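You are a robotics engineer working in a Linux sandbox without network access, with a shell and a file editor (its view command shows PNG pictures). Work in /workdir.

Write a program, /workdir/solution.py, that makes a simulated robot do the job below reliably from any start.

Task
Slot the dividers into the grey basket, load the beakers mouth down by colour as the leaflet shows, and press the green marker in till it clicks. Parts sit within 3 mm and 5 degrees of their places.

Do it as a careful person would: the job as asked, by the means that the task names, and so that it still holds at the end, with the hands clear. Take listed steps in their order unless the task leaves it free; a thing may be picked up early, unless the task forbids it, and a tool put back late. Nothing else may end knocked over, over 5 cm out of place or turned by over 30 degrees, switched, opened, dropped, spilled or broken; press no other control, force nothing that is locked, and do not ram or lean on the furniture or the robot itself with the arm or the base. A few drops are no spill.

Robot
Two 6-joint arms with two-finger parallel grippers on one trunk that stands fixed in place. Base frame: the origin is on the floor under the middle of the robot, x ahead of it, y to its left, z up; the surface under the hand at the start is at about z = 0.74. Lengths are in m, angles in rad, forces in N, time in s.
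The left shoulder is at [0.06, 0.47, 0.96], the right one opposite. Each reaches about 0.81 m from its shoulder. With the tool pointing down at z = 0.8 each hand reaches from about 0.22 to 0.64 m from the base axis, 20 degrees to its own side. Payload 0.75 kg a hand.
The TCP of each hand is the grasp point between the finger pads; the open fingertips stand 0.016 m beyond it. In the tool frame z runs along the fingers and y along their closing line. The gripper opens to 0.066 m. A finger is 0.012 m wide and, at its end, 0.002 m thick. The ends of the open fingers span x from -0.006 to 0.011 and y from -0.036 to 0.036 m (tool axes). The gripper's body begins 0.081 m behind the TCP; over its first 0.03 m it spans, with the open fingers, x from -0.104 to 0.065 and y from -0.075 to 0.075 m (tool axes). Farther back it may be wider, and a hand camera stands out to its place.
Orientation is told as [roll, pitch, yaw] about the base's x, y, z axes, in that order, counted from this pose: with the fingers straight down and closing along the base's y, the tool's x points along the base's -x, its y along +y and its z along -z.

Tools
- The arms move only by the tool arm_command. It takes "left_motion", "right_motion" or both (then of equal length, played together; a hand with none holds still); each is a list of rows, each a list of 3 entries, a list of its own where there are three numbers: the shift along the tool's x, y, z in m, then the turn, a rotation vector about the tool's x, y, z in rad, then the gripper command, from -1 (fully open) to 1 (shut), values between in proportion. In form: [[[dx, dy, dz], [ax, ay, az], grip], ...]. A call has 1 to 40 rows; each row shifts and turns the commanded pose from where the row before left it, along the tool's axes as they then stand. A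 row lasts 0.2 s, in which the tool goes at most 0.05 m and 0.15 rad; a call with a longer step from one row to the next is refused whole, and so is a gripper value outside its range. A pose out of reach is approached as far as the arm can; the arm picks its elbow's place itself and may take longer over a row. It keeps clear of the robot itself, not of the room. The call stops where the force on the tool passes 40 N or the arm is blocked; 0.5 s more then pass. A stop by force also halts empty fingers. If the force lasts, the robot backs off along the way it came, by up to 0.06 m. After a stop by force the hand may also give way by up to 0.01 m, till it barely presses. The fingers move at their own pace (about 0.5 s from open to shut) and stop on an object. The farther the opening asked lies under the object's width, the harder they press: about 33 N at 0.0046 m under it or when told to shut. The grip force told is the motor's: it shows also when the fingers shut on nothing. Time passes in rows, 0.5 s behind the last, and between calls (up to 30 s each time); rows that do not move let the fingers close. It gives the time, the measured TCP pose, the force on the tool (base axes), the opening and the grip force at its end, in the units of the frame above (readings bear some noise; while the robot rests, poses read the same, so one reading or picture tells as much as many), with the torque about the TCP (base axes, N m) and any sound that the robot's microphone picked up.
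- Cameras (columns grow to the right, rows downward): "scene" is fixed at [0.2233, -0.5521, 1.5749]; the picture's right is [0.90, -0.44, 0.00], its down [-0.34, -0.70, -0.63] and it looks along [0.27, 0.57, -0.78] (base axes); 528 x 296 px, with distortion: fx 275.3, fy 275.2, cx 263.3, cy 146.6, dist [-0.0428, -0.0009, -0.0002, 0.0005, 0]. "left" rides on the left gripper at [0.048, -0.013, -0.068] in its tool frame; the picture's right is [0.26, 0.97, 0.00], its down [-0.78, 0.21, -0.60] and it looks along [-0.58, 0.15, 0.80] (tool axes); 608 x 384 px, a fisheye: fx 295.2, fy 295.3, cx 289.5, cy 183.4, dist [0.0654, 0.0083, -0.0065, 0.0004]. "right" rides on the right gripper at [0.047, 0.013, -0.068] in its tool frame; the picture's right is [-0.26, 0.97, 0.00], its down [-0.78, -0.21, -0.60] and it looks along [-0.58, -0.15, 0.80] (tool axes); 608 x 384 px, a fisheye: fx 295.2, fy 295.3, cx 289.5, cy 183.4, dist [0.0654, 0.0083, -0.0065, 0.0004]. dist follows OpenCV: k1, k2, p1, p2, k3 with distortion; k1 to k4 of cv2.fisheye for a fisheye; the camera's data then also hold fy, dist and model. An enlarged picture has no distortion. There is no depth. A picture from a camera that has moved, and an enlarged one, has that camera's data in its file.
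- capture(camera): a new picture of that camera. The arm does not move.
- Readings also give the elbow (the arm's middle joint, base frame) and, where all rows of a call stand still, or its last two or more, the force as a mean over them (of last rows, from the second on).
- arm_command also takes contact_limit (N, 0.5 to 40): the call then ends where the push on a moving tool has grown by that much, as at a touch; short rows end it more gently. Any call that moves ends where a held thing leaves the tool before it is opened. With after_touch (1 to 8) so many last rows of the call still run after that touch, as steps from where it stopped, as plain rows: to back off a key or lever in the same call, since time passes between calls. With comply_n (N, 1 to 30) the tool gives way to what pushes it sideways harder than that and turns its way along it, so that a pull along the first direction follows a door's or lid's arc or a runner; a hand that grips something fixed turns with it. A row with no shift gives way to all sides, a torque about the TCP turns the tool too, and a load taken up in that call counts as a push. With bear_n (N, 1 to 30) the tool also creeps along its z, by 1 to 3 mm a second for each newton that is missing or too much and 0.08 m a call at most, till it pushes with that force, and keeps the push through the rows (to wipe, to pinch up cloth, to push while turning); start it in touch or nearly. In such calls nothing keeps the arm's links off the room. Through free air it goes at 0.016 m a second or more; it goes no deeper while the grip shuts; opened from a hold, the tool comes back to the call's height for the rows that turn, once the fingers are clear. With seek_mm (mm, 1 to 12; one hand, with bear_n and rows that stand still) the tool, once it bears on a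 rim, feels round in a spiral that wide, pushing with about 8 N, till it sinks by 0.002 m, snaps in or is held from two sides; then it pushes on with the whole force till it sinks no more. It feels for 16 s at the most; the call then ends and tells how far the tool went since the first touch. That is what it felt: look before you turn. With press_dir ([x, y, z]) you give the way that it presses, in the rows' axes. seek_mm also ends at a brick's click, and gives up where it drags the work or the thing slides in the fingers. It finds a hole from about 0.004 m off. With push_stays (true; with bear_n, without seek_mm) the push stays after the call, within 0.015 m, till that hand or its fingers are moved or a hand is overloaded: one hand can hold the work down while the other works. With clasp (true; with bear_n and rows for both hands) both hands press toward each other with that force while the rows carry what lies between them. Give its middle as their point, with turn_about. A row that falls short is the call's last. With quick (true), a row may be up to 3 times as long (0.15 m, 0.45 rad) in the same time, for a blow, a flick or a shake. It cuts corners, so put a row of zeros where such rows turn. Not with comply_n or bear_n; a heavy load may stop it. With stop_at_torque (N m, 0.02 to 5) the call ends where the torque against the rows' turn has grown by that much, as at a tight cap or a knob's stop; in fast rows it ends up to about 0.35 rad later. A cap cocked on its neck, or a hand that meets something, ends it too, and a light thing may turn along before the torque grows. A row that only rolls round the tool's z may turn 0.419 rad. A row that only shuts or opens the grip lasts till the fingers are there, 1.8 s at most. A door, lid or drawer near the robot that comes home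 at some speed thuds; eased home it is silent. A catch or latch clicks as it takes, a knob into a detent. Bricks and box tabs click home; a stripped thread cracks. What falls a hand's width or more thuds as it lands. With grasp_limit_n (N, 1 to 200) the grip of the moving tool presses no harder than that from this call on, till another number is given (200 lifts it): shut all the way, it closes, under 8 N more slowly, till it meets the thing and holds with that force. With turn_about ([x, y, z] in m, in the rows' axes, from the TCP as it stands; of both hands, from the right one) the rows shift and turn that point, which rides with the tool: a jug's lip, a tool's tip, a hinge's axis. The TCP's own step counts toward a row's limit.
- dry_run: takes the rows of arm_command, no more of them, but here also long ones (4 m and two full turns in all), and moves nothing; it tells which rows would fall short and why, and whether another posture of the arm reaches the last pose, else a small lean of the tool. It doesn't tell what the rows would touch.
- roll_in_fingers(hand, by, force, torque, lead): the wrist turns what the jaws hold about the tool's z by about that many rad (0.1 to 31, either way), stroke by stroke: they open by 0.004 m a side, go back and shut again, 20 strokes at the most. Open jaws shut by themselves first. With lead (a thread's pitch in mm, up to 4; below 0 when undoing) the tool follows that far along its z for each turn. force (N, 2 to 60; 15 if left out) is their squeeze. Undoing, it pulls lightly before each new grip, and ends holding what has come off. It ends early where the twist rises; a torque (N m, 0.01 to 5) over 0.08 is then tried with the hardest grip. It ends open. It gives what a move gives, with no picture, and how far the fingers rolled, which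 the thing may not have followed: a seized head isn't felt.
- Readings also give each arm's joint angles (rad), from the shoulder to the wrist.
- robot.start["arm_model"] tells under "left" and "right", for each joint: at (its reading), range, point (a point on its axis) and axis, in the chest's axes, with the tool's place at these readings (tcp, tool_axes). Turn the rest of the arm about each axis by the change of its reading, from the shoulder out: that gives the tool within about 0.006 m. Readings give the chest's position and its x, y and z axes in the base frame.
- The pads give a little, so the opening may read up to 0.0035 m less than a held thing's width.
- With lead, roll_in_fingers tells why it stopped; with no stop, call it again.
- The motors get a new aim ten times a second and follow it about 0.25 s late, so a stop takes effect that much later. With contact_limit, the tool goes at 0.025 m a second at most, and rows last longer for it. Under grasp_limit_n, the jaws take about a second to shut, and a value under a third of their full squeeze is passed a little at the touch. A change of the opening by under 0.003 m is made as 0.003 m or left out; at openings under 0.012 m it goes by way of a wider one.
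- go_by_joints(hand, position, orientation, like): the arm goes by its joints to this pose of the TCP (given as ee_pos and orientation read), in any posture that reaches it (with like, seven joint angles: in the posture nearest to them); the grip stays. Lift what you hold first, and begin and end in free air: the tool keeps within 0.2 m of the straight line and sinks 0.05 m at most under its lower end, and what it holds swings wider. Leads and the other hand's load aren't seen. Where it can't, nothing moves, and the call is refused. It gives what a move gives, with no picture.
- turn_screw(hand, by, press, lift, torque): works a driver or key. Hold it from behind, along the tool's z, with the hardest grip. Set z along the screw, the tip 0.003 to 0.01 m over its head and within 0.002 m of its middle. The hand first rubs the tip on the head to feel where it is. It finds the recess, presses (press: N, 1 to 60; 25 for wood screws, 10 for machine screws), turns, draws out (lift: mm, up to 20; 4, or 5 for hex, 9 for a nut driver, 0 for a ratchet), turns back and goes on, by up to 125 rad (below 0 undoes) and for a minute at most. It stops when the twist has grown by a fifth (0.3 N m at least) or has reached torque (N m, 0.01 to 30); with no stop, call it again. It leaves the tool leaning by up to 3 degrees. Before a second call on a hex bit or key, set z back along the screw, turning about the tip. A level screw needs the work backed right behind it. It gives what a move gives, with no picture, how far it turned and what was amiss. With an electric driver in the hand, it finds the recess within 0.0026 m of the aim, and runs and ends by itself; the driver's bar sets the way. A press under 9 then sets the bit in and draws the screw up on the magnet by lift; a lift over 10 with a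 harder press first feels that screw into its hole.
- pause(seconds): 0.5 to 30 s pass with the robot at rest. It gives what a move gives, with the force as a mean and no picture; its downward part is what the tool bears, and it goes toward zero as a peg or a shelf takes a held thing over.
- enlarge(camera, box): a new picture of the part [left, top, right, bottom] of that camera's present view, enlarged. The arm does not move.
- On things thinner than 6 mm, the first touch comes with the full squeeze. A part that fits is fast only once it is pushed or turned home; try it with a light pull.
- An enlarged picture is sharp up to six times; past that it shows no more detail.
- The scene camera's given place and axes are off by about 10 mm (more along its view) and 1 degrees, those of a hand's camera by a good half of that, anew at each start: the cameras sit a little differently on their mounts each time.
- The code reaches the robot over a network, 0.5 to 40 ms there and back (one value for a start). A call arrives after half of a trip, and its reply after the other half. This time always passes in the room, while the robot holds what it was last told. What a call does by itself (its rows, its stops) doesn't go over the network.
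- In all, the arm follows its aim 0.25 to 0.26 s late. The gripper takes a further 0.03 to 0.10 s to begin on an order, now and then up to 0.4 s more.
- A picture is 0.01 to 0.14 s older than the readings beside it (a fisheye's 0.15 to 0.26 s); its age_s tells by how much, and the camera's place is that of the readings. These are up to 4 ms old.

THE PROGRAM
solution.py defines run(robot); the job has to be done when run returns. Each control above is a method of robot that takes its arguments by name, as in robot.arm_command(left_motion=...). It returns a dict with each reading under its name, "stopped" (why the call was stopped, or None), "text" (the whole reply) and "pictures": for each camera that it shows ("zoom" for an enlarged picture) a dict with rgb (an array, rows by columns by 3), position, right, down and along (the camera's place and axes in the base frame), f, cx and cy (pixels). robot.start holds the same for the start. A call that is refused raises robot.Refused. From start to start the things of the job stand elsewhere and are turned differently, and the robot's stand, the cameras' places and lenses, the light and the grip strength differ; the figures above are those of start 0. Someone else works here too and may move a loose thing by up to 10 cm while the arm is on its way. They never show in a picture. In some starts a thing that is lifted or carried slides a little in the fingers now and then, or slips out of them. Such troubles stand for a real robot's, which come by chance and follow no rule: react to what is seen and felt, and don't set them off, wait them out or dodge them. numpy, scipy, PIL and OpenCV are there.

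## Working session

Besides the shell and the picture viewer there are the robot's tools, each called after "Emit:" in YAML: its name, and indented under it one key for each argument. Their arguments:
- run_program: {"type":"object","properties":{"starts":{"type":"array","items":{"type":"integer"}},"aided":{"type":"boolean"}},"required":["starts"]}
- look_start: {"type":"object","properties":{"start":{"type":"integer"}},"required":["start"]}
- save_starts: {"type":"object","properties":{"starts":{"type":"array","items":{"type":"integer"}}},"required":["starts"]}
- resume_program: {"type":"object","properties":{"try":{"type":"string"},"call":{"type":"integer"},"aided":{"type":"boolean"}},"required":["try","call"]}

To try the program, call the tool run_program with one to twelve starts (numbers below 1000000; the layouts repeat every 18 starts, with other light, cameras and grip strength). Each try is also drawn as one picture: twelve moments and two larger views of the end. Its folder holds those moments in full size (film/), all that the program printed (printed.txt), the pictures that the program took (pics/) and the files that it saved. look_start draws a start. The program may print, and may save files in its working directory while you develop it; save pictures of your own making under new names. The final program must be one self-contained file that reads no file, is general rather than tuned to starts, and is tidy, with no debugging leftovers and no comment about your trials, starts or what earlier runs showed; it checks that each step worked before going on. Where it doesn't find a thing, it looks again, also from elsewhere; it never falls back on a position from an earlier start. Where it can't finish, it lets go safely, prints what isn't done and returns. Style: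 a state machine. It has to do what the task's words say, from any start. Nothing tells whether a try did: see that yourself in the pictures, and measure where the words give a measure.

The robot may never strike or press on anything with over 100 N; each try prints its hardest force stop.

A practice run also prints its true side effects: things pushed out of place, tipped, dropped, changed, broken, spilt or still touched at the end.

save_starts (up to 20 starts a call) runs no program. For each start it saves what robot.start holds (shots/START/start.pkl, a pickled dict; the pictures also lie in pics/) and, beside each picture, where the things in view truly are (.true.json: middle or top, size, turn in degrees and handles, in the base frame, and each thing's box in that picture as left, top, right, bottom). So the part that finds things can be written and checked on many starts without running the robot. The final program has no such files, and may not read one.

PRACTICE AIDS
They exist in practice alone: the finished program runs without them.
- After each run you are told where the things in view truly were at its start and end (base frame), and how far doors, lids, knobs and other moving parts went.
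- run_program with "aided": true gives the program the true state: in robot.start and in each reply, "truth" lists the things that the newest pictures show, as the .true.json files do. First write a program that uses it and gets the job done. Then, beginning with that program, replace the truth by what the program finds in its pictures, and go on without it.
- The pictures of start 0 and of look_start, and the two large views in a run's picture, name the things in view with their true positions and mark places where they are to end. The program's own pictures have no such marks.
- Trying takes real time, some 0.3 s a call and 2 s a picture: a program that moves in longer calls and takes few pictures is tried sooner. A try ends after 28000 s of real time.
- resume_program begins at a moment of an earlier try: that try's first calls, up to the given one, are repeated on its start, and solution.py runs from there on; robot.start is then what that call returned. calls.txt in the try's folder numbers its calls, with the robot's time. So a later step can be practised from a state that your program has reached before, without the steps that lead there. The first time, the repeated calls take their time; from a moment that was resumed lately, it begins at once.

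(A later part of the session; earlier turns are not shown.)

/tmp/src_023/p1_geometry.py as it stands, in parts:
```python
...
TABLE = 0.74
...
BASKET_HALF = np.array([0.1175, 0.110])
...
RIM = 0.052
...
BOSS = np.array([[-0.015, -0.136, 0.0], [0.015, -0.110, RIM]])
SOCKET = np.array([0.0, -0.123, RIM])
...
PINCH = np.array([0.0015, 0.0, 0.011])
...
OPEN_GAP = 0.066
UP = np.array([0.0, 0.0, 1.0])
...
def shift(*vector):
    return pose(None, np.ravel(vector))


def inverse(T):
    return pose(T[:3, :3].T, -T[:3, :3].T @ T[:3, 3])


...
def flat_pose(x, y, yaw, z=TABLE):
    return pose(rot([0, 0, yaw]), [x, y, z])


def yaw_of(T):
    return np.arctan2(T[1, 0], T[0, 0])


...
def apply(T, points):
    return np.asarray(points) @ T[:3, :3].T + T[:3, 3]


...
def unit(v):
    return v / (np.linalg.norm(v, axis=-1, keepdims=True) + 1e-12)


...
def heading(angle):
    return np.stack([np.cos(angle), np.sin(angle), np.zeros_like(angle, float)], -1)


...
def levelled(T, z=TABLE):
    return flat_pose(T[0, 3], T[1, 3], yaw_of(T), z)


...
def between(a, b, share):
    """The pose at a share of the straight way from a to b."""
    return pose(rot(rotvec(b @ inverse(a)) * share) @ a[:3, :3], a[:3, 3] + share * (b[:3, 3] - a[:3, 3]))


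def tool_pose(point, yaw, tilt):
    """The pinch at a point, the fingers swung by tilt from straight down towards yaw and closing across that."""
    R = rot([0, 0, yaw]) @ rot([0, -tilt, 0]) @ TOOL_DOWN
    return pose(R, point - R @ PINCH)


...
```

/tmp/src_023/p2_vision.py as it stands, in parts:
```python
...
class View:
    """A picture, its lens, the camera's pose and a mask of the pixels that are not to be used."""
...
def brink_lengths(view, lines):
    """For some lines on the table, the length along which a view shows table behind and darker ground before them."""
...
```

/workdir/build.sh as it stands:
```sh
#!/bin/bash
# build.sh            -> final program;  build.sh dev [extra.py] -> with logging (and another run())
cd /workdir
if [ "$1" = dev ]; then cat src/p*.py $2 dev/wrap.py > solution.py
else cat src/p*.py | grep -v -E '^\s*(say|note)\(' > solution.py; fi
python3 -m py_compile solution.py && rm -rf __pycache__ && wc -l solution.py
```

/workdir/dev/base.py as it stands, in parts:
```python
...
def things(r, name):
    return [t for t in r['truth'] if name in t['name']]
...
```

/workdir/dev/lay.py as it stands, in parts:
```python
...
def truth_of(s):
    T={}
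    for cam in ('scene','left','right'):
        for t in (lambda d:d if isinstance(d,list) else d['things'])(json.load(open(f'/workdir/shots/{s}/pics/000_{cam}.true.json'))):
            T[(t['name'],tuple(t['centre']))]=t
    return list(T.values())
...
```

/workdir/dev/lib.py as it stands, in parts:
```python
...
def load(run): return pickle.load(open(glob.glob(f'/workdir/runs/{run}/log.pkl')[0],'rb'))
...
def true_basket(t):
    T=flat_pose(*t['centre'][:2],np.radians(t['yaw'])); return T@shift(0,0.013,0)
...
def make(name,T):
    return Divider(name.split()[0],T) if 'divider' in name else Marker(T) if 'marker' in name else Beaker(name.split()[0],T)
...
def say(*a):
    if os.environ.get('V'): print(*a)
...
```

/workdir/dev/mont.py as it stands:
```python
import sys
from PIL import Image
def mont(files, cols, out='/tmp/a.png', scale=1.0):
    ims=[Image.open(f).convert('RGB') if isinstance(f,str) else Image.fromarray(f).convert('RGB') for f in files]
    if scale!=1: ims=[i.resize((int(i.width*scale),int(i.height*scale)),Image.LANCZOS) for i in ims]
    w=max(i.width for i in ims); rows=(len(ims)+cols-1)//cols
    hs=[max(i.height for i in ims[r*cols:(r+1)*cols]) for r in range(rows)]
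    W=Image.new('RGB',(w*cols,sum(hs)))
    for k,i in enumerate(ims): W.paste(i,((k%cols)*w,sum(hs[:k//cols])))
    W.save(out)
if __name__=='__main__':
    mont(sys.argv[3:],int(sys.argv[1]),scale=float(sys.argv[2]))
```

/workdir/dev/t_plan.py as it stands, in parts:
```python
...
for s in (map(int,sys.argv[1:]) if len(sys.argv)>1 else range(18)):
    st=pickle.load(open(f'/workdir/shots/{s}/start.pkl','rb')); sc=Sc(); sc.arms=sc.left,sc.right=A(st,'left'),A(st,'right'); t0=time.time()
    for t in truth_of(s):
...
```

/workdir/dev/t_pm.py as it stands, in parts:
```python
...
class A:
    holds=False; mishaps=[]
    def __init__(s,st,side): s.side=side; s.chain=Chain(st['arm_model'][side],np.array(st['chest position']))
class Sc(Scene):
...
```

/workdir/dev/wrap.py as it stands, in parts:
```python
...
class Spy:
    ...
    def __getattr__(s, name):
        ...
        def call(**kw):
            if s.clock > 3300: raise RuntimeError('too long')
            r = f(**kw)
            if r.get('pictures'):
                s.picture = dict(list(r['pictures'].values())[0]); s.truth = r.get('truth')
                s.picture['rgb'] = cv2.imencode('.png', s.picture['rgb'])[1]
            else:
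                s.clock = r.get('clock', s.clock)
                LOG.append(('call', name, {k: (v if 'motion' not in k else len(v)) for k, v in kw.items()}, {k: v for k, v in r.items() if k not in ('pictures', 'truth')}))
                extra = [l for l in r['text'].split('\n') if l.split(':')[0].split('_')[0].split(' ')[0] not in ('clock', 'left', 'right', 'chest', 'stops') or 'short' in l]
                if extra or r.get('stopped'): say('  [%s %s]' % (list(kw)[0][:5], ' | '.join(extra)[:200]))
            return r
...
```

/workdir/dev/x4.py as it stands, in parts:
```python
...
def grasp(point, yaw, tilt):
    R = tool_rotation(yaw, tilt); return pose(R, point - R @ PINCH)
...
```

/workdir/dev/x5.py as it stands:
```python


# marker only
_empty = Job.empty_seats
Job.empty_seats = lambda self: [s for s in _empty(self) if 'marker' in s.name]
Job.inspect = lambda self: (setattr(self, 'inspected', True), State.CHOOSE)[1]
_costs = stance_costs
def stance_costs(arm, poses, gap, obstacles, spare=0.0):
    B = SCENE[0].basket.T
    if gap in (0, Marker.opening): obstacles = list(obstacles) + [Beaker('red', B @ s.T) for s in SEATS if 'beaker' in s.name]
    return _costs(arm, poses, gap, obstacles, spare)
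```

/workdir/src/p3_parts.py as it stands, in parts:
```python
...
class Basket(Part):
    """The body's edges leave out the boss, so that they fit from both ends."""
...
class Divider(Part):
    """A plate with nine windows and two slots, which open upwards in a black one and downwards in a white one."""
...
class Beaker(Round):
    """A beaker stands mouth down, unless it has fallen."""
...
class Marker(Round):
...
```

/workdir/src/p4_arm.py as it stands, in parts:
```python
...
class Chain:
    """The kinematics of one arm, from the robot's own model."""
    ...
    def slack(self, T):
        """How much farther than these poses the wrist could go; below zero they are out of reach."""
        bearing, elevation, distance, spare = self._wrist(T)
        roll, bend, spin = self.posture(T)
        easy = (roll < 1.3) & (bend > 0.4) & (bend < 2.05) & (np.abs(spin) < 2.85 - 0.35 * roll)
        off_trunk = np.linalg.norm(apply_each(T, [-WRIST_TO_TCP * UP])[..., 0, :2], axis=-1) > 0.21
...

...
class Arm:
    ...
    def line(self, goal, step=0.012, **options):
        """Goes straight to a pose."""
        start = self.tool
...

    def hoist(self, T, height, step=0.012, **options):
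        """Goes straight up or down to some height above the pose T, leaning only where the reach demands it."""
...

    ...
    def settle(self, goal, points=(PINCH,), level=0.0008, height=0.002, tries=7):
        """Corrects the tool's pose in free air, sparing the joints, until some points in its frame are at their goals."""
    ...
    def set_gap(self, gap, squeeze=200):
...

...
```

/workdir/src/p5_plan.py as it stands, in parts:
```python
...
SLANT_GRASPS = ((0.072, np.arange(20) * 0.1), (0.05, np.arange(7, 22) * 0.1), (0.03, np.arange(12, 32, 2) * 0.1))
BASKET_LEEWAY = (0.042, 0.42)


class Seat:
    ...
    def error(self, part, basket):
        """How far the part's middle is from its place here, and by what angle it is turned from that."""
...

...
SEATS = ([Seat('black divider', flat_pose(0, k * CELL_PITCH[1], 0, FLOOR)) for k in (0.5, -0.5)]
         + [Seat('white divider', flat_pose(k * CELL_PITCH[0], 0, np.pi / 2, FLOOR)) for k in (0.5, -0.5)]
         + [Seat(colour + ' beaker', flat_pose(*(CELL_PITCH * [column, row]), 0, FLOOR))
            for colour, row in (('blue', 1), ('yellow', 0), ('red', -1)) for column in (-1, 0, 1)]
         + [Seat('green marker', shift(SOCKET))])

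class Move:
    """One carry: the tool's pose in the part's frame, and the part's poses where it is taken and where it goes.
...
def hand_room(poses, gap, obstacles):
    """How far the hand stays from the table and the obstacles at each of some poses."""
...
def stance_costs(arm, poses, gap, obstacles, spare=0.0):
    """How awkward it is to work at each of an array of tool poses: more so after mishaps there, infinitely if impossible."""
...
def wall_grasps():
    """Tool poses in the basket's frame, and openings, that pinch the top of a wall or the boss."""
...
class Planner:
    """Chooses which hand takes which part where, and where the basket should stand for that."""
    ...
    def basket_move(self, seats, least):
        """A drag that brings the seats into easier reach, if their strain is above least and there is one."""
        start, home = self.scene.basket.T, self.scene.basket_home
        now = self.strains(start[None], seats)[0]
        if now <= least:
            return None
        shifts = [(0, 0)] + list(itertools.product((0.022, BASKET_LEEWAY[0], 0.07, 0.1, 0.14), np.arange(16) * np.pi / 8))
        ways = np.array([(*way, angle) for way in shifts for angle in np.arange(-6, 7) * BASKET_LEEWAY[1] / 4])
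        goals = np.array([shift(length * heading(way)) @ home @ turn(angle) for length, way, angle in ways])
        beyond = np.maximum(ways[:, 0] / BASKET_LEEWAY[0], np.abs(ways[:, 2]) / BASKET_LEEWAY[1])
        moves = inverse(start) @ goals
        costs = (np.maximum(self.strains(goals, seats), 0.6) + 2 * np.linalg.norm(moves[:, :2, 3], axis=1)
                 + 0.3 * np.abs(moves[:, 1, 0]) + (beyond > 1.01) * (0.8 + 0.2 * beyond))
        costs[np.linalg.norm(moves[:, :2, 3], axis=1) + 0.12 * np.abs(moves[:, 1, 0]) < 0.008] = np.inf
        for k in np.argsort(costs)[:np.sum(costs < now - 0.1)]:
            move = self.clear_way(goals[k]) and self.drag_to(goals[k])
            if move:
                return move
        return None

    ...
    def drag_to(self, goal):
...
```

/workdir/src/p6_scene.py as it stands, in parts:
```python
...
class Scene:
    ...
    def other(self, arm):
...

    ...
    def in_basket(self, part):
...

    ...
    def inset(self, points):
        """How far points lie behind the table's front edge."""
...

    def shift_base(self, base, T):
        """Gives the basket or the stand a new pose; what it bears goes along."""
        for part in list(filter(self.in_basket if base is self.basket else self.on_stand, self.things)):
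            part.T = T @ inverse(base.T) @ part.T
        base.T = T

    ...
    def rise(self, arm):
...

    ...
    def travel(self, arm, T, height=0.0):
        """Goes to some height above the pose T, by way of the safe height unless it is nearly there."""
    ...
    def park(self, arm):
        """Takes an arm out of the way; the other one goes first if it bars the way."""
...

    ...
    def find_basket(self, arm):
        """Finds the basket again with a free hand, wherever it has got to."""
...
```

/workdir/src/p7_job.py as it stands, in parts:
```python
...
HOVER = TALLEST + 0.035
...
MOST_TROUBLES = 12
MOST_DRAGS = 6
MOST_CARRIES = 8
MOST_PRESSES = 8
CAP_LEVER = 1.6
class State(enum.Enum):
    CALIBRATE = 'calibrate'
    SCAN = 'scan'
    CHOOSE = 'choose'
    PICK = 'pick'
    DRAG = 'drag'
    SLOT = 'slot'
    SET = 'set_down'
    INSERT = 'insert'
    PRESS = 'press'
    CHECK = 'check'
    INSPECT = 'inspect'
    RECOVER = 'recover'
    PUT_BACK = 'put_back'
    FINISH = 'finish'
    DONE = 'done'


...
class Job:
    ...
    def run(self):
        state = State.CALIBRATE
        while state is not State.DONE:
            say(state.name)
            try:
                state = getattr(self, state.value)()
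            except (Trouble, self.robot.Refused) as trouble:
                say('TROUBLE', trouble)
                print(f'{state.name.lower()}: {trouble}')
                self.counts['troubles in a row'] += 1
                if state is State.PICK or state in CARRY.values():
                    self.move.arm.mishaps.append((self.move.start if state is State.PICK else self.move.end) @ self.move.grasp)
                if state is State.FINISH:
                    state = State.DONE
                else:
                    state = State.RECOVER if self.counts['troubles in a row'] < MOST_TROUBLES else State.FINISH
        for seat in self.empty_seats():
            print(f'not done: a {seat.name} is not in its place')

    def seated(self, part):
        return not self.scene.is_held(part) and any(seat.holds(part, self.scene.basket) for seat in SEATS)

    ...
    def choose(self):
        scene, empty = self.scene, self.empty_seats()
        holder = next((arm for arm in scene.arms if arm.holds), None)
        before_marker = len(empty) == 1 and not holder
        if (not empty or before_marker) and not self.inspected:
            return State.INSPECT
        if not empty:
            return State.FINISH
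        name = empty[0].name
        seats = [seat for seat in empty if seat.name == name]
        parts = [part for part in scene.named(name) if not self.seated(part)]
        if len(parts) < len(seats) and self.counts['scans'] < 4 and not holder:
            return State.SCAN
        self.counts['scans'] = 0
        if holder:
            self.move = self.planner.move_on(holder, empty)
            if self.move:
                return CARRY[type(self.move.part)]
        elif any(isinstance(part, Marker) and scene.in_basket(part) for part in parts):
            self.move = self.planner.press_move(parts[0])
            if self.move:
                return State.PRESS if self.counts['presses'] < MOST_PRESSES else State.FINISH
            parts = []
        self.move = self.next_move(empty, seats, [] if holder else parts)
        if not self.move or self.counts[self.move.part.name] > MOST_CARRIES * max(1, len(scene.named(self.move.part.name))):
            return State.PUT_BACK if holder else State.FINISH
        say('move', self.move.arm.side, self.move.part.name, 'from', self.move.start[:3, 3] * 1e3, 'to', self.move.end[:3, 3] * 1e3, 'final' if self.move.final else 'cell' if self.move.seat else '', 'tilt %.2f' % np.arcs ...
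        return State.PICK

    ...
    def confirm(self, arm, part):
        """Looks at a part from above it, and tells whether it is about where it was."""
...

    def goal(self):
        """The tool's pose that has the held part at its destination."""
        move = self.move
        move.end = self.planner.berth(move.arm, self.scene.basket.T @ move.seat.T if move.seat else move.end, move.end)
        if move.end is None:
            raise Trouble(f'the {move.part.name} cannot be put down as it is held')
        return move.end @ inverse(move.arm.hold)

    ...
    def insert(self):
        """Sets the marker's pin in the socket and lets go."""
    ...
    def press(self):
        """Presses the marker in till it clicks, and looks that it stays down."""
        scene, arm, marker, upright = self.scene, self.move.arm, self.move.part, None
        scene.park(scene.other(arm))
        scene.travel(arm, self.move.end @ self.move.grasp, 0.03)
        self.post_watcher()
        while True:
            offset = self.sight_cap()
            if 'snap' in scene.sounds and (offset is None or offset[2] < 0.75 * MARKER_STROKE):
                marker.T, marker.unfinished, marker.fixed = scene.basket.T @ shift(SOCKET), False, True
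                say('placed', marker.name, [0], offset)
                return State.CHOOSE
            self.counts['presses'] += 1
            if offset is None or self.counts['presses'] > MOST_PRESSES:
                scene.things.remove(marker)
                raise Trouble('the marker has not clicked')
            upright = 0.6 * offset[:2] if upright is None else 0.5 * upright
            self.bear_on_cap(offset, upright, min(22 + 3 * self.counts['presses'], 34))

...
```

```bash
cd /workdir; for d in runs/024_start* runs/022_start* runs/021_start*; do echo == $d $(awk '/placed green marker/{f=1} f&&/ move /' $d/say.txt | cut -c1-110 | tr '\n' '|'); done | grep move
cat > /tmp/e1.py <<'EOF'
import sys; sys.path.insert(0,'/workdir/dev'); from ed import sub
sub('p5', '''        """Whether a part sits here; the margin kept for errors of measuring shrinks each time that it is set anew."""
        tolerance = min(0.0019 + 0.0002 * part.settings, 0.0029), 0.06
        return part.name == self.name and not part.unfinished and all(np.less(self.error(part, basket), tolerance))
''', '''        """Whether a part sits here. The margin for errors of measuring shrinks as it is set anew, and once the marker is in."""
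        margin = 0.0001 if basket.marked else max(0.0011 - 0.0002 * part.settings, 0.0001)
        tolerance = 0.003 - margin, 0.06
        return part.name == self.name and not part.unfinished and all(np.less(self.error(part, basket), tolerance))
''')
sub('p3', '''    least_match, least_count = 0.66, 100
    rim =''', '''    least_match, least_count, marked = 0.66, 100, False
    rim =''')
sub('p5', '''    def clear_way(self, goal):
        """Whether the basket can slide to a pose without meeting anything, going farther back or overhanging."""
''', '''    def basket_return(self):
        """A drag back towards where the basket stood, if it has been taken farther from there than it may stay."""
        start, home = self.scene.basket.T, self.scene.basket_home
        away, middles = inverse(home) @ start, np.array([[0, 0, 0], [0, (BOSS[0, 1] + BASKET_HALF[1]) / 2, 0]])
        beyond = max(np.linalg.norm(apply(away, middles) - middles, axis=1).max() / 0.048, abs(yaw_of(away)) / 0.49)
        say('basket away', away[:2, 3] * 1e3, np.degrees(yaw_of(away)))
        goals = [between(home, start, share / beyond) for share in (0.6, 0.75, 0.9, 0.3)] if beyond > 1 else []
        return next(filter(None, (self.clear_way(goal) and self.drag_to(goal) for goal in goals)), None)

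    def clear_way(self, goal):
        """Whether the basket can slide to a pose without meeting anything, going farther back than it has been or overhanging."""
''')
sub('p5', '''        inset = scene.inset(points).min(1)
        if points[..., 0].max() > points[0, :, 0].max() + 0.002 or inset.min() < min(0, inset[0] - 0.001):
''', '''        inset, back = scene.inset(points).min(1), max(apply(T, outline)[:, 0].max() for T in (start, scene.basket_home))
        if points[..., 0].max() > back + 0.002 or inset.min() < min(0, inset[0] - 0.001):
''')
EOF
cp -r src /tmp/src_025; python3 /tmp/e1.py
cat > dev/t_ret.py <<'EOF'
# return drags for all layouts after planned drags
from lib import *
from lay import truth_of
import os
class A:
    holds=False; mishaps=[]
    def __init__(s,st,side): s.side=side; s.chain=Chain(st['arm_model'][side],np.array(st['chest position']))
class Sc(Scene):
    def __init__(s): s.stand=None; s.things=[]
    def is_held(s,p): return False
lines = np.array([flat_pose(x, 0, yaw) for x in np.arange(0.1, 0.4, 0.004) for yaw in np.arange(-20, 21) * 0.01])
for s in (map(int,sys.argv[1:]) if len(sys.argv)>1 else range(18)):
    st=pickle.load(open(f'/workdir/shots/{s}/start.pkl','rb')); sc=Sc(); sc.arms=sc.left,sc.right=A(st,'left'),A(st,'right'); t0=time.time()
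    for t in truth_of(s):
        n=t['name']
        if 'basket' in n: sc.basket=p=Basket(true_basket(t))
        elif n.endswith('divider'): p=Divider(n.split()[1],flat_pose(*t['centre'][:2],np.radians(t['yaw']),TABLE+0.006))
        elif n.endswith('beaker'): p=Beaker(n.split()[0],flat_pose(*t['centre'][:2],0))
        elif n=='green marker': p=Marker(flat_pose(*t['centre'][:2],0,TABLE+0.014))
        else: continue
        if p is not getattr(sc,'basket',None): sc.things.append(p)
    v=View(st['pictures']['scene']); L=brink_lengths(v,lines); sc.front=lines[L.argmax()]
    sc.basket_home=sc.basket.T.copy(); pl=Planner(sc); out=[]
    def rep(m): 
        a=inverse(sc.basket_home)@m.end
        return '[%s %.0fmm %.0fd grasp %s tilt %.2f]'%(m.arm.side[0],1e3*np.linalg.norm(a[:2,3]),np.degrees(yaw_of(a)),np.round(apply(m.grasp,PINCH)[:2]*1e3),np.arccos(-m.grasp[2,2]))
    for kind in (True,False):
        seats=[x for x in SEATS if ('divider' in x.name)==kind]; m=pl.basket_move(seats,1.0)
        if m: sc.shift_base(sc.basket,m.end); out.append(rep(m))
        for x in seats:
            p=next((p for p in sc.things if p.name==x.name and not sc.in_basket(p)),None)
            if p is None: p=make(x.name,np.eye(4)); sc.things.append(p)
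            p.T=sc.basket.T@x.T
    a=inverse(sc.basket_home)@sc.basket.T; m=pl.basket_return()
    print(s,' '.join(out),'away %.0f %.0f'%(np.linalg.norm(apply(a,[0,-.013,0])-[0,-.013,0])*1e3,np.degrees(yaw_of(a))),'RETURN',m and rep(m))
EOF
cd dev; python3 t_ret.py
```

```text
== runs/024_start74 1402.3 move right red beaker from [521.74 -3.94 746. ] to [520.02 -2.65 746. ] final tilt 0.40|
0 [l 22mm 0d grasp [ -75. -106.] tilt 0.00] away 22 0 RETURN None
1 [r 22mm 0d grasp [-75. 106.] tilt 0.00] [l 42mm 24d grasp [  0. 106.] tilt 0.00] away 46 24 RETURN None
2  away 0 0 RETURN None
3 [r 42mm 18d grasp [-75. 106.] tilt 0.00] [r 70mm 36d grasp [-75. 106.] tilt 0.00] away 74 36 RETURN None
4  away 0 0 RETURN None
5 [l 42mm -0d grasp [114.   0.] tilt 0.00] away 42 -0 RETURN None
6  away 0 0 RETURN None
7 [l 42mm 24d grasp [-114.  -70.] tilt 0.00] [l 42mm 6d grasp [-114.    0.] tilt 0.00] away 42 6 RETURN None
8  away 0 0 RETURN None
9 [l 42mm 24d grasp [  75. -106.] tilt 0.00] [r 42mm 12d grasp [114.  70.] tilt 0.00] away 45 12 RETURN None
10 [l 42mm -12d grasp [ -75. -106.] tilt 0.00] [l 42mm -24d grasp [-114.    0.] tilt 0.00] away 43 -24 RETURN None
11 [r 42mm 6d grasp [  75. -106.] tilt 0.00] away 41 6 RETURN None
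12  away 0 0 RETURN None
13  away 0 0 RETURN None
14 [l 42mm -18d grasp [ -75. -106.] tilt 0.00] away 45 -18 RETURN None
15 [l 42mm -6d grasp [-114.    0.] tilt 0.00] [l 70mm -6d grasp [-114.    0.] tilt 0.00] away 71 -6 RETURN None
16 [r 22mm 0d grasp [  75. -106.] tilt 0.00] away 22 0 RETURN None
17  away 0 -0 RETURN None
```

```bash
cd /workdir/dev; cat >> t_ret.py <<'EOF'
    if os.environ.get('D'):
        for share in (0.6,0.5,0.4,0.2):
            g=between(sc.basket_home,sc.basket.T,share); print(share,pl.clear_way(g),pl.drag_to(g))
        inside=[p for p in sc.parts if sc.in_basket(p)]
        for grasps,gap in wall_grasps():
            print(np.round(apply(grasps[0],PINCH)*1e3), np.round(hand_room(sc.basket.T@grasps,gap,inside)*1e3), [np.round(np.max(a.chain.slack(g@grasps))*1e3) for a in sc.arms])
EOF
D=1 python3 t_ret.py 3 15; grep -n "^MARKER\|^CAP\|^PIN" ../src/p1*.py; sed -n '/^class Marker/,/^class /p' ../src/p3*.py | head -30
```

```text
3 [r 42mm 18d grasp [-75. 106.] tilt 0.00] [r 70mm 36d grasp [-75. 106.] tilt 0.00] away 74 36 RETURN None
0.6 True None
0.5 True None
0.4 True None
0.2 True None
[-114.  -70.   44.] [-14. -14. -14. -14. -12. -11. -11. -12. -11. -14. -14. -14. -14. -12. -11. -11. -12. -11.] [np.float64(-12.0), np.float64(75.0)]
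[-114.    0.   44.] [-14. -14. -14. -14. -12. -11. -11. -12. -11. -14. -14. -14. -14. -12. -11. -11. -12. -11.] [np.float64(47.0), np.float64(83.0)]
[-114.   70.   44.] [-14. -14. -14. -14. -12. -11. -11. -12. -11. -14. -14. -14. -14. -12. -11. -11. -12. -11.] [np.float64(102.0), np.float64(86.0)]
[114. -70.  44.] [-14. -14. -14. -14. -12. -11. -11. -12. -11. -14. -14. -14. -14. -12. -11. -11. -12. -11.] [np.float64(67.0), np.float64(-151.0)]
[114.   0.  44.] [-14. -14. -14. -14. -12. -11. -11. -12. -11. -14. -14. -14. -14. -12. -11. -11. -12. -11.] [np.float64(121.0), np.float64(-146.0)]
[114.  70.  44.] [-14. -14. -14. -14. -12. -11. -11. -12. -11. -14. -14. -14. -14. -12. -11. -11. -12. -11.] [np.float64(173.0), np.float64(-144.0)]
[ -75. -106.   44.] [-14. -14. -15. -14. -13. -13. -14. -14. -14. -14. -14. -15. -14. -13. -13. -14. -14. -14.] [np.float64(-98.0), np.float64(106.0)]
[  75. -106.   44.] [-14. -14. -15. -14. -13. -13. -14. -14. -14. -14. -14. -15. -14. -13. -13. -14. -14. -14.] [np.float64(-78.0), np.float64(-32.0)]
[-75. 106.  44.] [-14. -14. -15. -14. -13. -13. -14. -14. -14. -14. -14. -15. -14. -13. -13. -14. -14. -14.] [np.float64(107.0), np.float64(126.0)]
[ 75. 106.  44.] [-14. -14. -15. -14. -13. -13. -14. -14. -14. -14. -14. -15. -14. -13. -13. -14. -14. -14.] [np.float64(135.0), np.float64(9.0)]
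[  0. 106.  44.] [-14. -14. -15. -14. -13. -13. -14. -14. -14. -14. -14. -15. -14. -13. -13. -14. -14. -14.] [np.float64(126.0), np.float64(68.0)]
[   0. -125.   44.] [13. 14. 14. 13. 13. 13. 13. 13. 13. 13. 13. 13. 13. 11.  5.  0.  2. -2.] [np.float64(-14.0), np.float64(-46.0)]
15 [l 42mm -6d grasp [-114.    0.] tilt 0.00] [l 70mm -6d grasp [-114.    0.] tilt 0.00] away 71 -6 RETURN None
0.6 True None
0.5 True None
0.4 True None
0.2 True None
[-114.  -70.   44.] [-14. -14. -14. -14. -12. -11. -11. -12. -11. -14. -14. -14. -14. -12. -11. -11. -12. -11.] [np.float64(85.0), np.float64(55.0)]
[-114.    0.   44.] [-14. -14. -14. -14. -12. -11. -11. -12. -11. -14. -14. -14. -14. -12. -11. -11. -12. -11.] [np.float64(136.0), np.float64(30.0)]
[-114.   70.   44.] [-14. -14. -14. -14. -12. -11. -11. -12. -11. -14. -14. -14. -14. -12. -11. -11. -12. -11.] [np.float64(185.0), np.float64(-3.0)]
[114. -70.  44.] [-14. -14. -14. -14. -12. -11. -11. -12. -11. -14. -14. -14. -14. -12. -11. -11. -12. -11.] [np.float64(-32.0), np.float64(-165.0)]
[114.   0.  44.] [-14. -14. -14. -14. -12. -11. -11. -12. -11. -14. -14. -14. -14. -12. -11. -11. -12. -11.] [np.float64(20.0), np.float64(-183.0)]
[114.  70.  44.] [-14. -14. -14. -14. -12. -11. -11. -12. -11. -14. -14. -14. -14. -12. -11. -11. -12. -11.] [np.float64(67.0), np.float64(-207.0)]
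[ -75. -106.   44.] [-14. -14. -15. -14. -13. -13. -14. -14. -14. -14. -14. -15. -14. -13. -13. -14. -14. -14.] [np.float64(-45.0), np.float64(94.0)]
[  75. -106.   44.] [-14. -14. -15. -14. -13. -13. -14. -14. -14. -14. -14. -15. -14. -13. -13. -14. -14. -14.] [np.float64(-84.0), np.float64(-40.0)]
[-75. 106.  44.] [-14. -14. -15. -14. -13. -13. -14. -14. -14. -14. -14. -15. -14. -13. -13. -14. -14. -14.] [np.float64(164.0), np.float64(-40.0)]
[ 75. 106.  44.] [-14. -14. -15. -14. -13. -13. -14. -14. -14. -14. -14. -15. -14. -13. -13. -14. -14. -14.] [np.float64(108.0), np.float64(-150.0)]
[  0. 106.  44.] [-14. -14. -15. -14. -13. -13. -14. -14. -14. -14. -14. -15. -14. -13. -13. -14. -14. -14.] [np.float64(141.0), np.float64(-93.0)]
[   0. -125.   44.] [13. 14. 14. 13. 13. 13. 13. 13. 13. 13. 13. 13. 13. 11.  5.  0.  2. -2.] [np.float64(-12.0), np.float64(-42.0)]
44:CAP_PROFILE = ((0.011, 0.0), (0.011, 0.013), (0.009, 0.015))
45:PIN_LENGTH = 0.010
46:MARKER_STROKE = 0.006
50:PINCH = np.array([0.0015, 0.0, 0.011])
class Marker(Round):
    pinch, opening, squeeze, tilts = 0.0105 * UP, 0.028, 200, np.arange(-13, 16) * 0.05
    feet, unfinished, creases_within, least_match = np.array([-PIN_LENGTH * UP]), True, 0.15, 0.6

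    def __init__(self, T):
        super().__init__('green marker', 'green', T, CAP_PROFILE)
```

```bash
cd /workdir; grep -n "def tool_pose" -A8 src/p*.py; grep -n "def heading" -A4 src/p1*.py
cat > /tmp/e2.py <<'EOF'
import sys; sys.path.insert(0,'/workdir/dev'); from ed import sub
s=open('/workdir/src/p5_plan.py').read()
a=s.index('    def basket_return(self):'); b=s.index('    def clear_way(self, goal):')
s=s[:a]+'''    def basket_return(self):
        """A push with the open fingertips against a wall that brings the basket nearer to where it stood, if there is one."""
        scene, start, ways = self.scene, self.scene.basket.T, [(np.inf, None)]
        others = [part for part in scene.parts if part is not scene.basket]
        outside = [part for part in others if not scene.in_basket(part)]
        for arm, yaw in itertools.product(scene.arms, np.arange(4) * np.pi / 2):
            length = heading(yaw) @ apply(inverse(start), scene.basket_home[:3, 3]) - 0.008
            goal, touch = start @ shift(length * heading(yaw)), (RIM - 0.014) * UP - heading(yaw) * [*(BASKET_HALF + 0.008), 0]
            if length > 0.005 and self.clear_way(goal):
                grasps = np.array([tool_pose(touch, yaw, tilt) for tilt in np.arange(3, 8) * 0.1])
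                costs = (stance_costs(arm, start @ shift(-RUN_UP * heading(yaw)) @ grasps, OPEN_GAP, others, 0.005)
                         + stance_costs(arm, goal @ grasps, OPEN_GAP, outside, 0.005))
                ways.append((costs.min() - 100 * length, Move(arm, scene.basket, grasps[costs.argmin()], start, goal)))
        say('returns', np.array([way[0] for way in ways]))
        return min(ways, key=lambda way: way[0])[1]

'''+s[b:]
open('/workdir/src/p5_plan.py','w').write(s)
sub('p5','BASKET_LEEWAY = (0.042, 0.42)\n','BASKET_LEEWAY = (0.042, 0.42)\nRUN_UP = 0.015\n')
sub('p5','for angle in np.arange(-6, 7) * BASKET_LEEWAY[1] / 4])','for angle in np.arange(-4, 5) * BASKET_LEEWAY[1] / 4])')
sub('p5','''        beyond = np.maximum(ways[:, 0] / BASKET_LEEWAY[0], np.abs(ways[:, 2]) / BASKET_LEEWAY[1])
        moves = inverse(start) @ goals
''','''        beyond, moves = ways[:, 0] / BASKET_LEEWAY[0], inverse(start) @ goals
''')
sub('p6','''    def shift_base(self, base, T):''','''    def basket_strayed(self):
        """Whether the robot has left the basket too far from where it stood, by its body's middle or that of the whole."""
        middles = np.array([[0, 0, 0], [0, (BOSS[0, 1] + BASKET_HALF[1]) / 2, 0]])
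        say('basket away', (inverse(self.basket_home) @ self.basket.T)[:2, 3] * 1e3, np.degrees(yaw_of(inverse(self.basket_home) @ self.basket.T)))
        return np.linalg.norm(apply(self.basket.T, middles) - apply(self.basket_home, middles), axis=1).max() > 0.047

    def shift_base(self, base, T):''')
sub('p7',"    DRAG = 'drag'\n","    DRAG = 'drag'\n    NUDGE = 'nudge'\n")
sub('p7',"MOST_DRAGS = 6\n","MOST_DRAGS = 6\nMOST_NUDGES = 4\n")
sub('p7','''        before_marker = len(empty) == 1 and not holder
''','''        if not empty and scene.basket_strayed() and self.counts['nudges'] < MOST_NUDGES:
            self.move = self.planner.basket_return()
            if self.move:
                return State.NUDGE
        before_marker = len(empty) == 1 and not holder
''')
sub('p7','''    def goal(self):
''','''    def nudge(self):
        """Pushes the loaded basket back towards where it stood."""
        scene, move = self.scene, self.move
        arm, back = move.arm, shift(RUN_UP * unit((move.start - move.end)[:3, 3]))
        ready = back @ move.start @ move.grasp
        self.counts['nudges'] += 1
        scene.park(scene.other(arm))
        arm.set_gap(OPEN_GAP)
        scene.travel(arm, ready, HOVER - apply(ready, PINCH)[2])
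        if not self.confirm(arm, scene.basket) or np.linalg.norm(scene.basket.place - move.start[:3, 3]) > 0.005:
            return State.CHOOSE
        arm.hoist(ready, 0, 0.01)
        arm.settle(ready, level=0.002, tries=3)
        self.inspected = False
        arm.line(move.end @ move.grasp, 0.003, free=False)
        scene.shift_base(scene.basket, levelled(arm.tool @ inverse(move.grasp)))
        arm.line(back @ arm.tool, 0.005, free=False)
        scene.find_basket(arm)
        return State.CHOOSE

    def goal(self):
''')
sub('p7','''                marker.T, marker.unfinished, marker.fixed = scene.basket.T @ shift(SOCKET), False, True
''','''                marker.T, marker.unfinished, marker.fixed = scene.basket.T @ shift(SOCKET), False, True
                scene.basket.marked = True
''')
sub('p7','''            print(f'not done: a {seat.name} is not in its place')
''','''            print(f'not done: a {seat.name} is not in its place')
        if self.scene.basket_home is not None and self.scene.basket_strayed():
            print('not done: the basket is not back where it stood')
''')
EOF
python3 /tmp/e2.py; cd dev; sed -i '/if os.environ.get(.D.)/,$d' t_ret.py; sed -i 's/m=pl.basket_return()/m=sc.basket_strayed() and pl.basket_return()/' t_ret.py; V=1 python3 t_ret.py 1 3 14 15 10
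```

```text
src/p1_geometry.py:149:def tool_pose(point, yaw, tilt):
src/p1_geometry.py-150-    """The pinch at a point, the fingers swung by tilt from straight down towards yaw and closing across that."""
src/p1_geometry.py-151-    R = rot([0, 0, yaw]) @ rot([0, -tilt, 0]) @ TOOL_DOWN
src/p1_geometry.py-152-    return pose(R, point - R @ PINCH)
src/p1_geometry.py-153-
src/p1_geometry.py-154-
src/p1_geometry.py-155-def box_corners(box):
src/p1_geometry.py-156-    return np.array(list(itertools.product(*np.transpose(box))))
src/p1_geometry.py-157-
127:def heading(angle):
128-    return np.stack([np.cos(angle), np.sin(angle), np.zeros_like(angle, float)], -1)
129-
130-
131-def turn(angle):
basket away [25.28 33.54] 24.064227395494573
1 [r 22mm 0d grasp [-75. 106.] tilt 0.00] [l 42mm 24d grasp [  0. 106.] tilt 0.00] away 46 24 RETURN False
basket away [-23.34  97.24] 18.04817054662093
returns [  inf -7.98   inf]
3 [r 42mm 18d grasp [-75. 106.] tilt 0.00] [r 100mm 18d grasp [-75. 106.] tilt 0.00] away 100 18 RETURN [l 11mm 18d grasp [  0. 118.] tilt 0.30]
basket away [-36.   -21.63] -18.048170546620934
14 [l 42mm -18d grasp [ -75. -106.] tilt 0.00] away 45 -18 RETURN False
basket away [-27.35  64.44] -6.016056848873641
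returns [  inf -1.26 -4.14  0.75   inf]
15 [l 42mm -6d grasp [-114.    0.] tilt 0.00] [l 70mm -6d grasp [-114.    0.] tilt 0.00] away 71 -6 RETURN [l 35mm -6d grasp [  0. 118.] tilt 0.30]
basket away [-11.58 -40.37] -24.06422739549457
10 [l 42mm -12d grasp [ -75. -106.] tilt 0.00] [l 42mm -24d grasp [-114.    0.] tilt 0.00] away 43 -24 RETURN False
```

```bash
cd /workdir; cat > /tmp/e3.py <<'EOF'
import sys; sys.path.insert(0,'/workdir/dev'); from ed import sub
sub('p7','''        scene.park(scene.other(arm))
        arm.set_gap(OPEN_GAP)
        scene.travel(arm, ready''','''        scene.park(scene.other(arm))
        scene.rise(arm)
        arm.set_gap(OPEN_GAP)
        scene.travel(arm, ready''')
EOF
python3 /tmp/e3.py; ./build.sh dev dev/x5.py
```

```text
2902 solution.py
```

Emit:
run_program:
  starts: [129,105]
  aided: true

```text
start 129: the program ran to its end; ended at 322 s after 201 calls; force stops 0; side effects: none; picture: runs/026_start129/film.png
truly, at the start (base frame, m): grey beaker basket middle [0.482, 0.007, 0.766], turned 54.0 degrees; long black divider middle [0.454, 0.3, 0.768], turned -72.0 degrees; short white divider middle [0.503, 0.316, 0.768], turned 108.0 degrees; long black divider middle [0.553, 0.331, 0.768], turned -72.0 degrees; short white divider middle [0.602, 0.347, 0.768], turned 108.0 degrees; blue beaker middle [0.394, -0.219, 0.784], turned 100.0 degrees; blue beaker middle [0.499, -0.283, 0.784], turned 104.0 degrees; blue beaker middle [0.567, -0.374, 0.784], turned 103.0 degrees; yellow beaker middle [0.367, -0.303, 0.784], turned 89.0 degrees; yellow beaker middle [0.483, -0.414, 0.784], turned 86.0 degrees; yellow beaker middle [0.605, -0.205, 0.784], turned 94.0 degrees; red beaker middle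 [0.341, -0.426, 0.784], turned 78.0 degrees; red beaker middle [0.481, -0.205, 0.784], turned 90.0 degrees; red beaker middle [0.593, -0.291, 0.784], turned 95.0 degrees; green marker middle [0.295, 0.247, 0.756], turned -102.0 degrees; marker block middle [0.295, 0.247, 0.747], turned -102.0 degrees
truly, at the end (base frame, m): grey beaker basket middle [0.487, 0.047, 0.766], turned 66.0 degrees; long black divider middle [0.454, 0.3, 0.768], turned -72.0 degrees; short white divider middle [0.503, 0.316, 0.768], turned 108.0 degrees; long black divider middle [0.553, 0.331, 0.768], turned -72.0 degrees; short white divider middle [0.602, 0.347, 0.768], turned 108.0 degrees; blue beaker middle [0.394, -0.219, 0.784], turned 100.0 degrees; blue beaker middle [0.499, -0.283, 0.784], turned 104.0 degrees; blue beaker middle [0.567, -0.374, 0.784], turned 103.0 degrees; yellow beaker middle [0.367, -0.303, 0.784], turned 89.0 degrees; yellow beaker middle [0.483, -0.414, 0.784], turned 86.0 degrees; yellow beaker middle [0.605, -0.205, 0.784], turned 94.0 degrees; red beaker middle [0.341, -0.426, 0.784], turned 78.0 degrees; red beaker middle [0.481, -0.205, 0.784], turned 90.0 degrees; red beaker middle [0.593, -0.291, 0.784], turned 95.0 degrees; green marker middle [0.588, 0.003, 0.795], turned -160.0 degrees; black filter handle middle [0.35, 0.65, 0.765], turned -90.0 degrees

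start 105: the program ran to its end; ended at 325 s after 206 calls; force stops 0; side effects: none; picture: runs/026_start105/film.png
truly, at the start (base frame, m): grey beaker basket middle [0.532, 0.062, 0.766], turned 22.0 degrees; long black divider middle [0.521, 0.358, 0.768], turned -89.0 degrees; short white divider middle [0.573, 0.359, 0.768], turned 91.0 degrees; long black divider middle [0.625, 0.359, 0.768], turned -89.0 degrees; short white divider middle [0.677, 0.36, 0.768], turned 91.0 degrees; blue beaker middle [0.407, -0.158, 0.784], turned 61.0 degrees; blue beaker middle [0.501, -0.249, 0.784], turned 93.0 degrees; blue beaker middle [0.653, -0.324, 0.784], turned 86.0 degrees; yellow beaker middle [0.41, -0.261, 0.784], turned 85.0 degrees; yellow beaker middle [0.549, -0.355, 0.784], turned 83.0 degrees; yellow beaker middle [0.647, -0.173, 0.784], turned 92.0 degrees; red beaker middle [0.449, -0.381, 0.784], turned 65.0 degrees; red beaker middle [0.505, -0.153, 0.784], turned 82.0 degrees; red beaker middle [0.631, -0.247, 0.784], turned 90.0 degrees; green marker middle [0.373, 0.268, 0.756], turned -109.0 degrees; marker block middle [0.373, 0.268, 0.747], turned -109.0 degrees
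truly, at the end (base frame, m): grey beaker basket middle [0.516, 0.09, 0.766], turned -1.0 degrees; long black divider middle [0.521, 0.358, 0.768], turned -89.0 degrees; short white divider middle [0.573, 0.359, 0.768], turned 91.0 degrees; long black divider middle [0.625, 0.359, 0.768], turned -89.0 degrees; short white divider middle [0.677, 0.36, 0.768], turned 91.0 degrees; blue beaker middle [0.407, -0.158, 0.784], turned 61.0 degrees; blue beaker middle [0.501, -0.249, 0.784], turned 93.0 degrees; blue beaker middle [0.653, -0.324, 0.784], turned 86.0 degrees; yellow beaker middle [0.41, -0.261, 0.784], turned 85.0 degrees; yellow beaker middle [0.549, -0.355, 0.784], turned 83.0 degrees; yellow beaker middle [0.647, -0.173, 0.784], turned 92.0 degrees; red beaker middle [0.449, -0.381, 0.784], turned 65.0 degrees; red beaker middle [0.505, -0.153, 0.784], turned 82.0 degrees; red beaker middle [0.631, -0.247, 0.784], turned 90.0 degrees; green marker middle [0.513, -0.02, 0.795], turned -32.0 degrees; marker block middle [0.372, 0.268, 0.747], turned -109.0 degrees
```

```bash
cd /workdir; ./build.sh dev
```

```text
2891 solution.py
```

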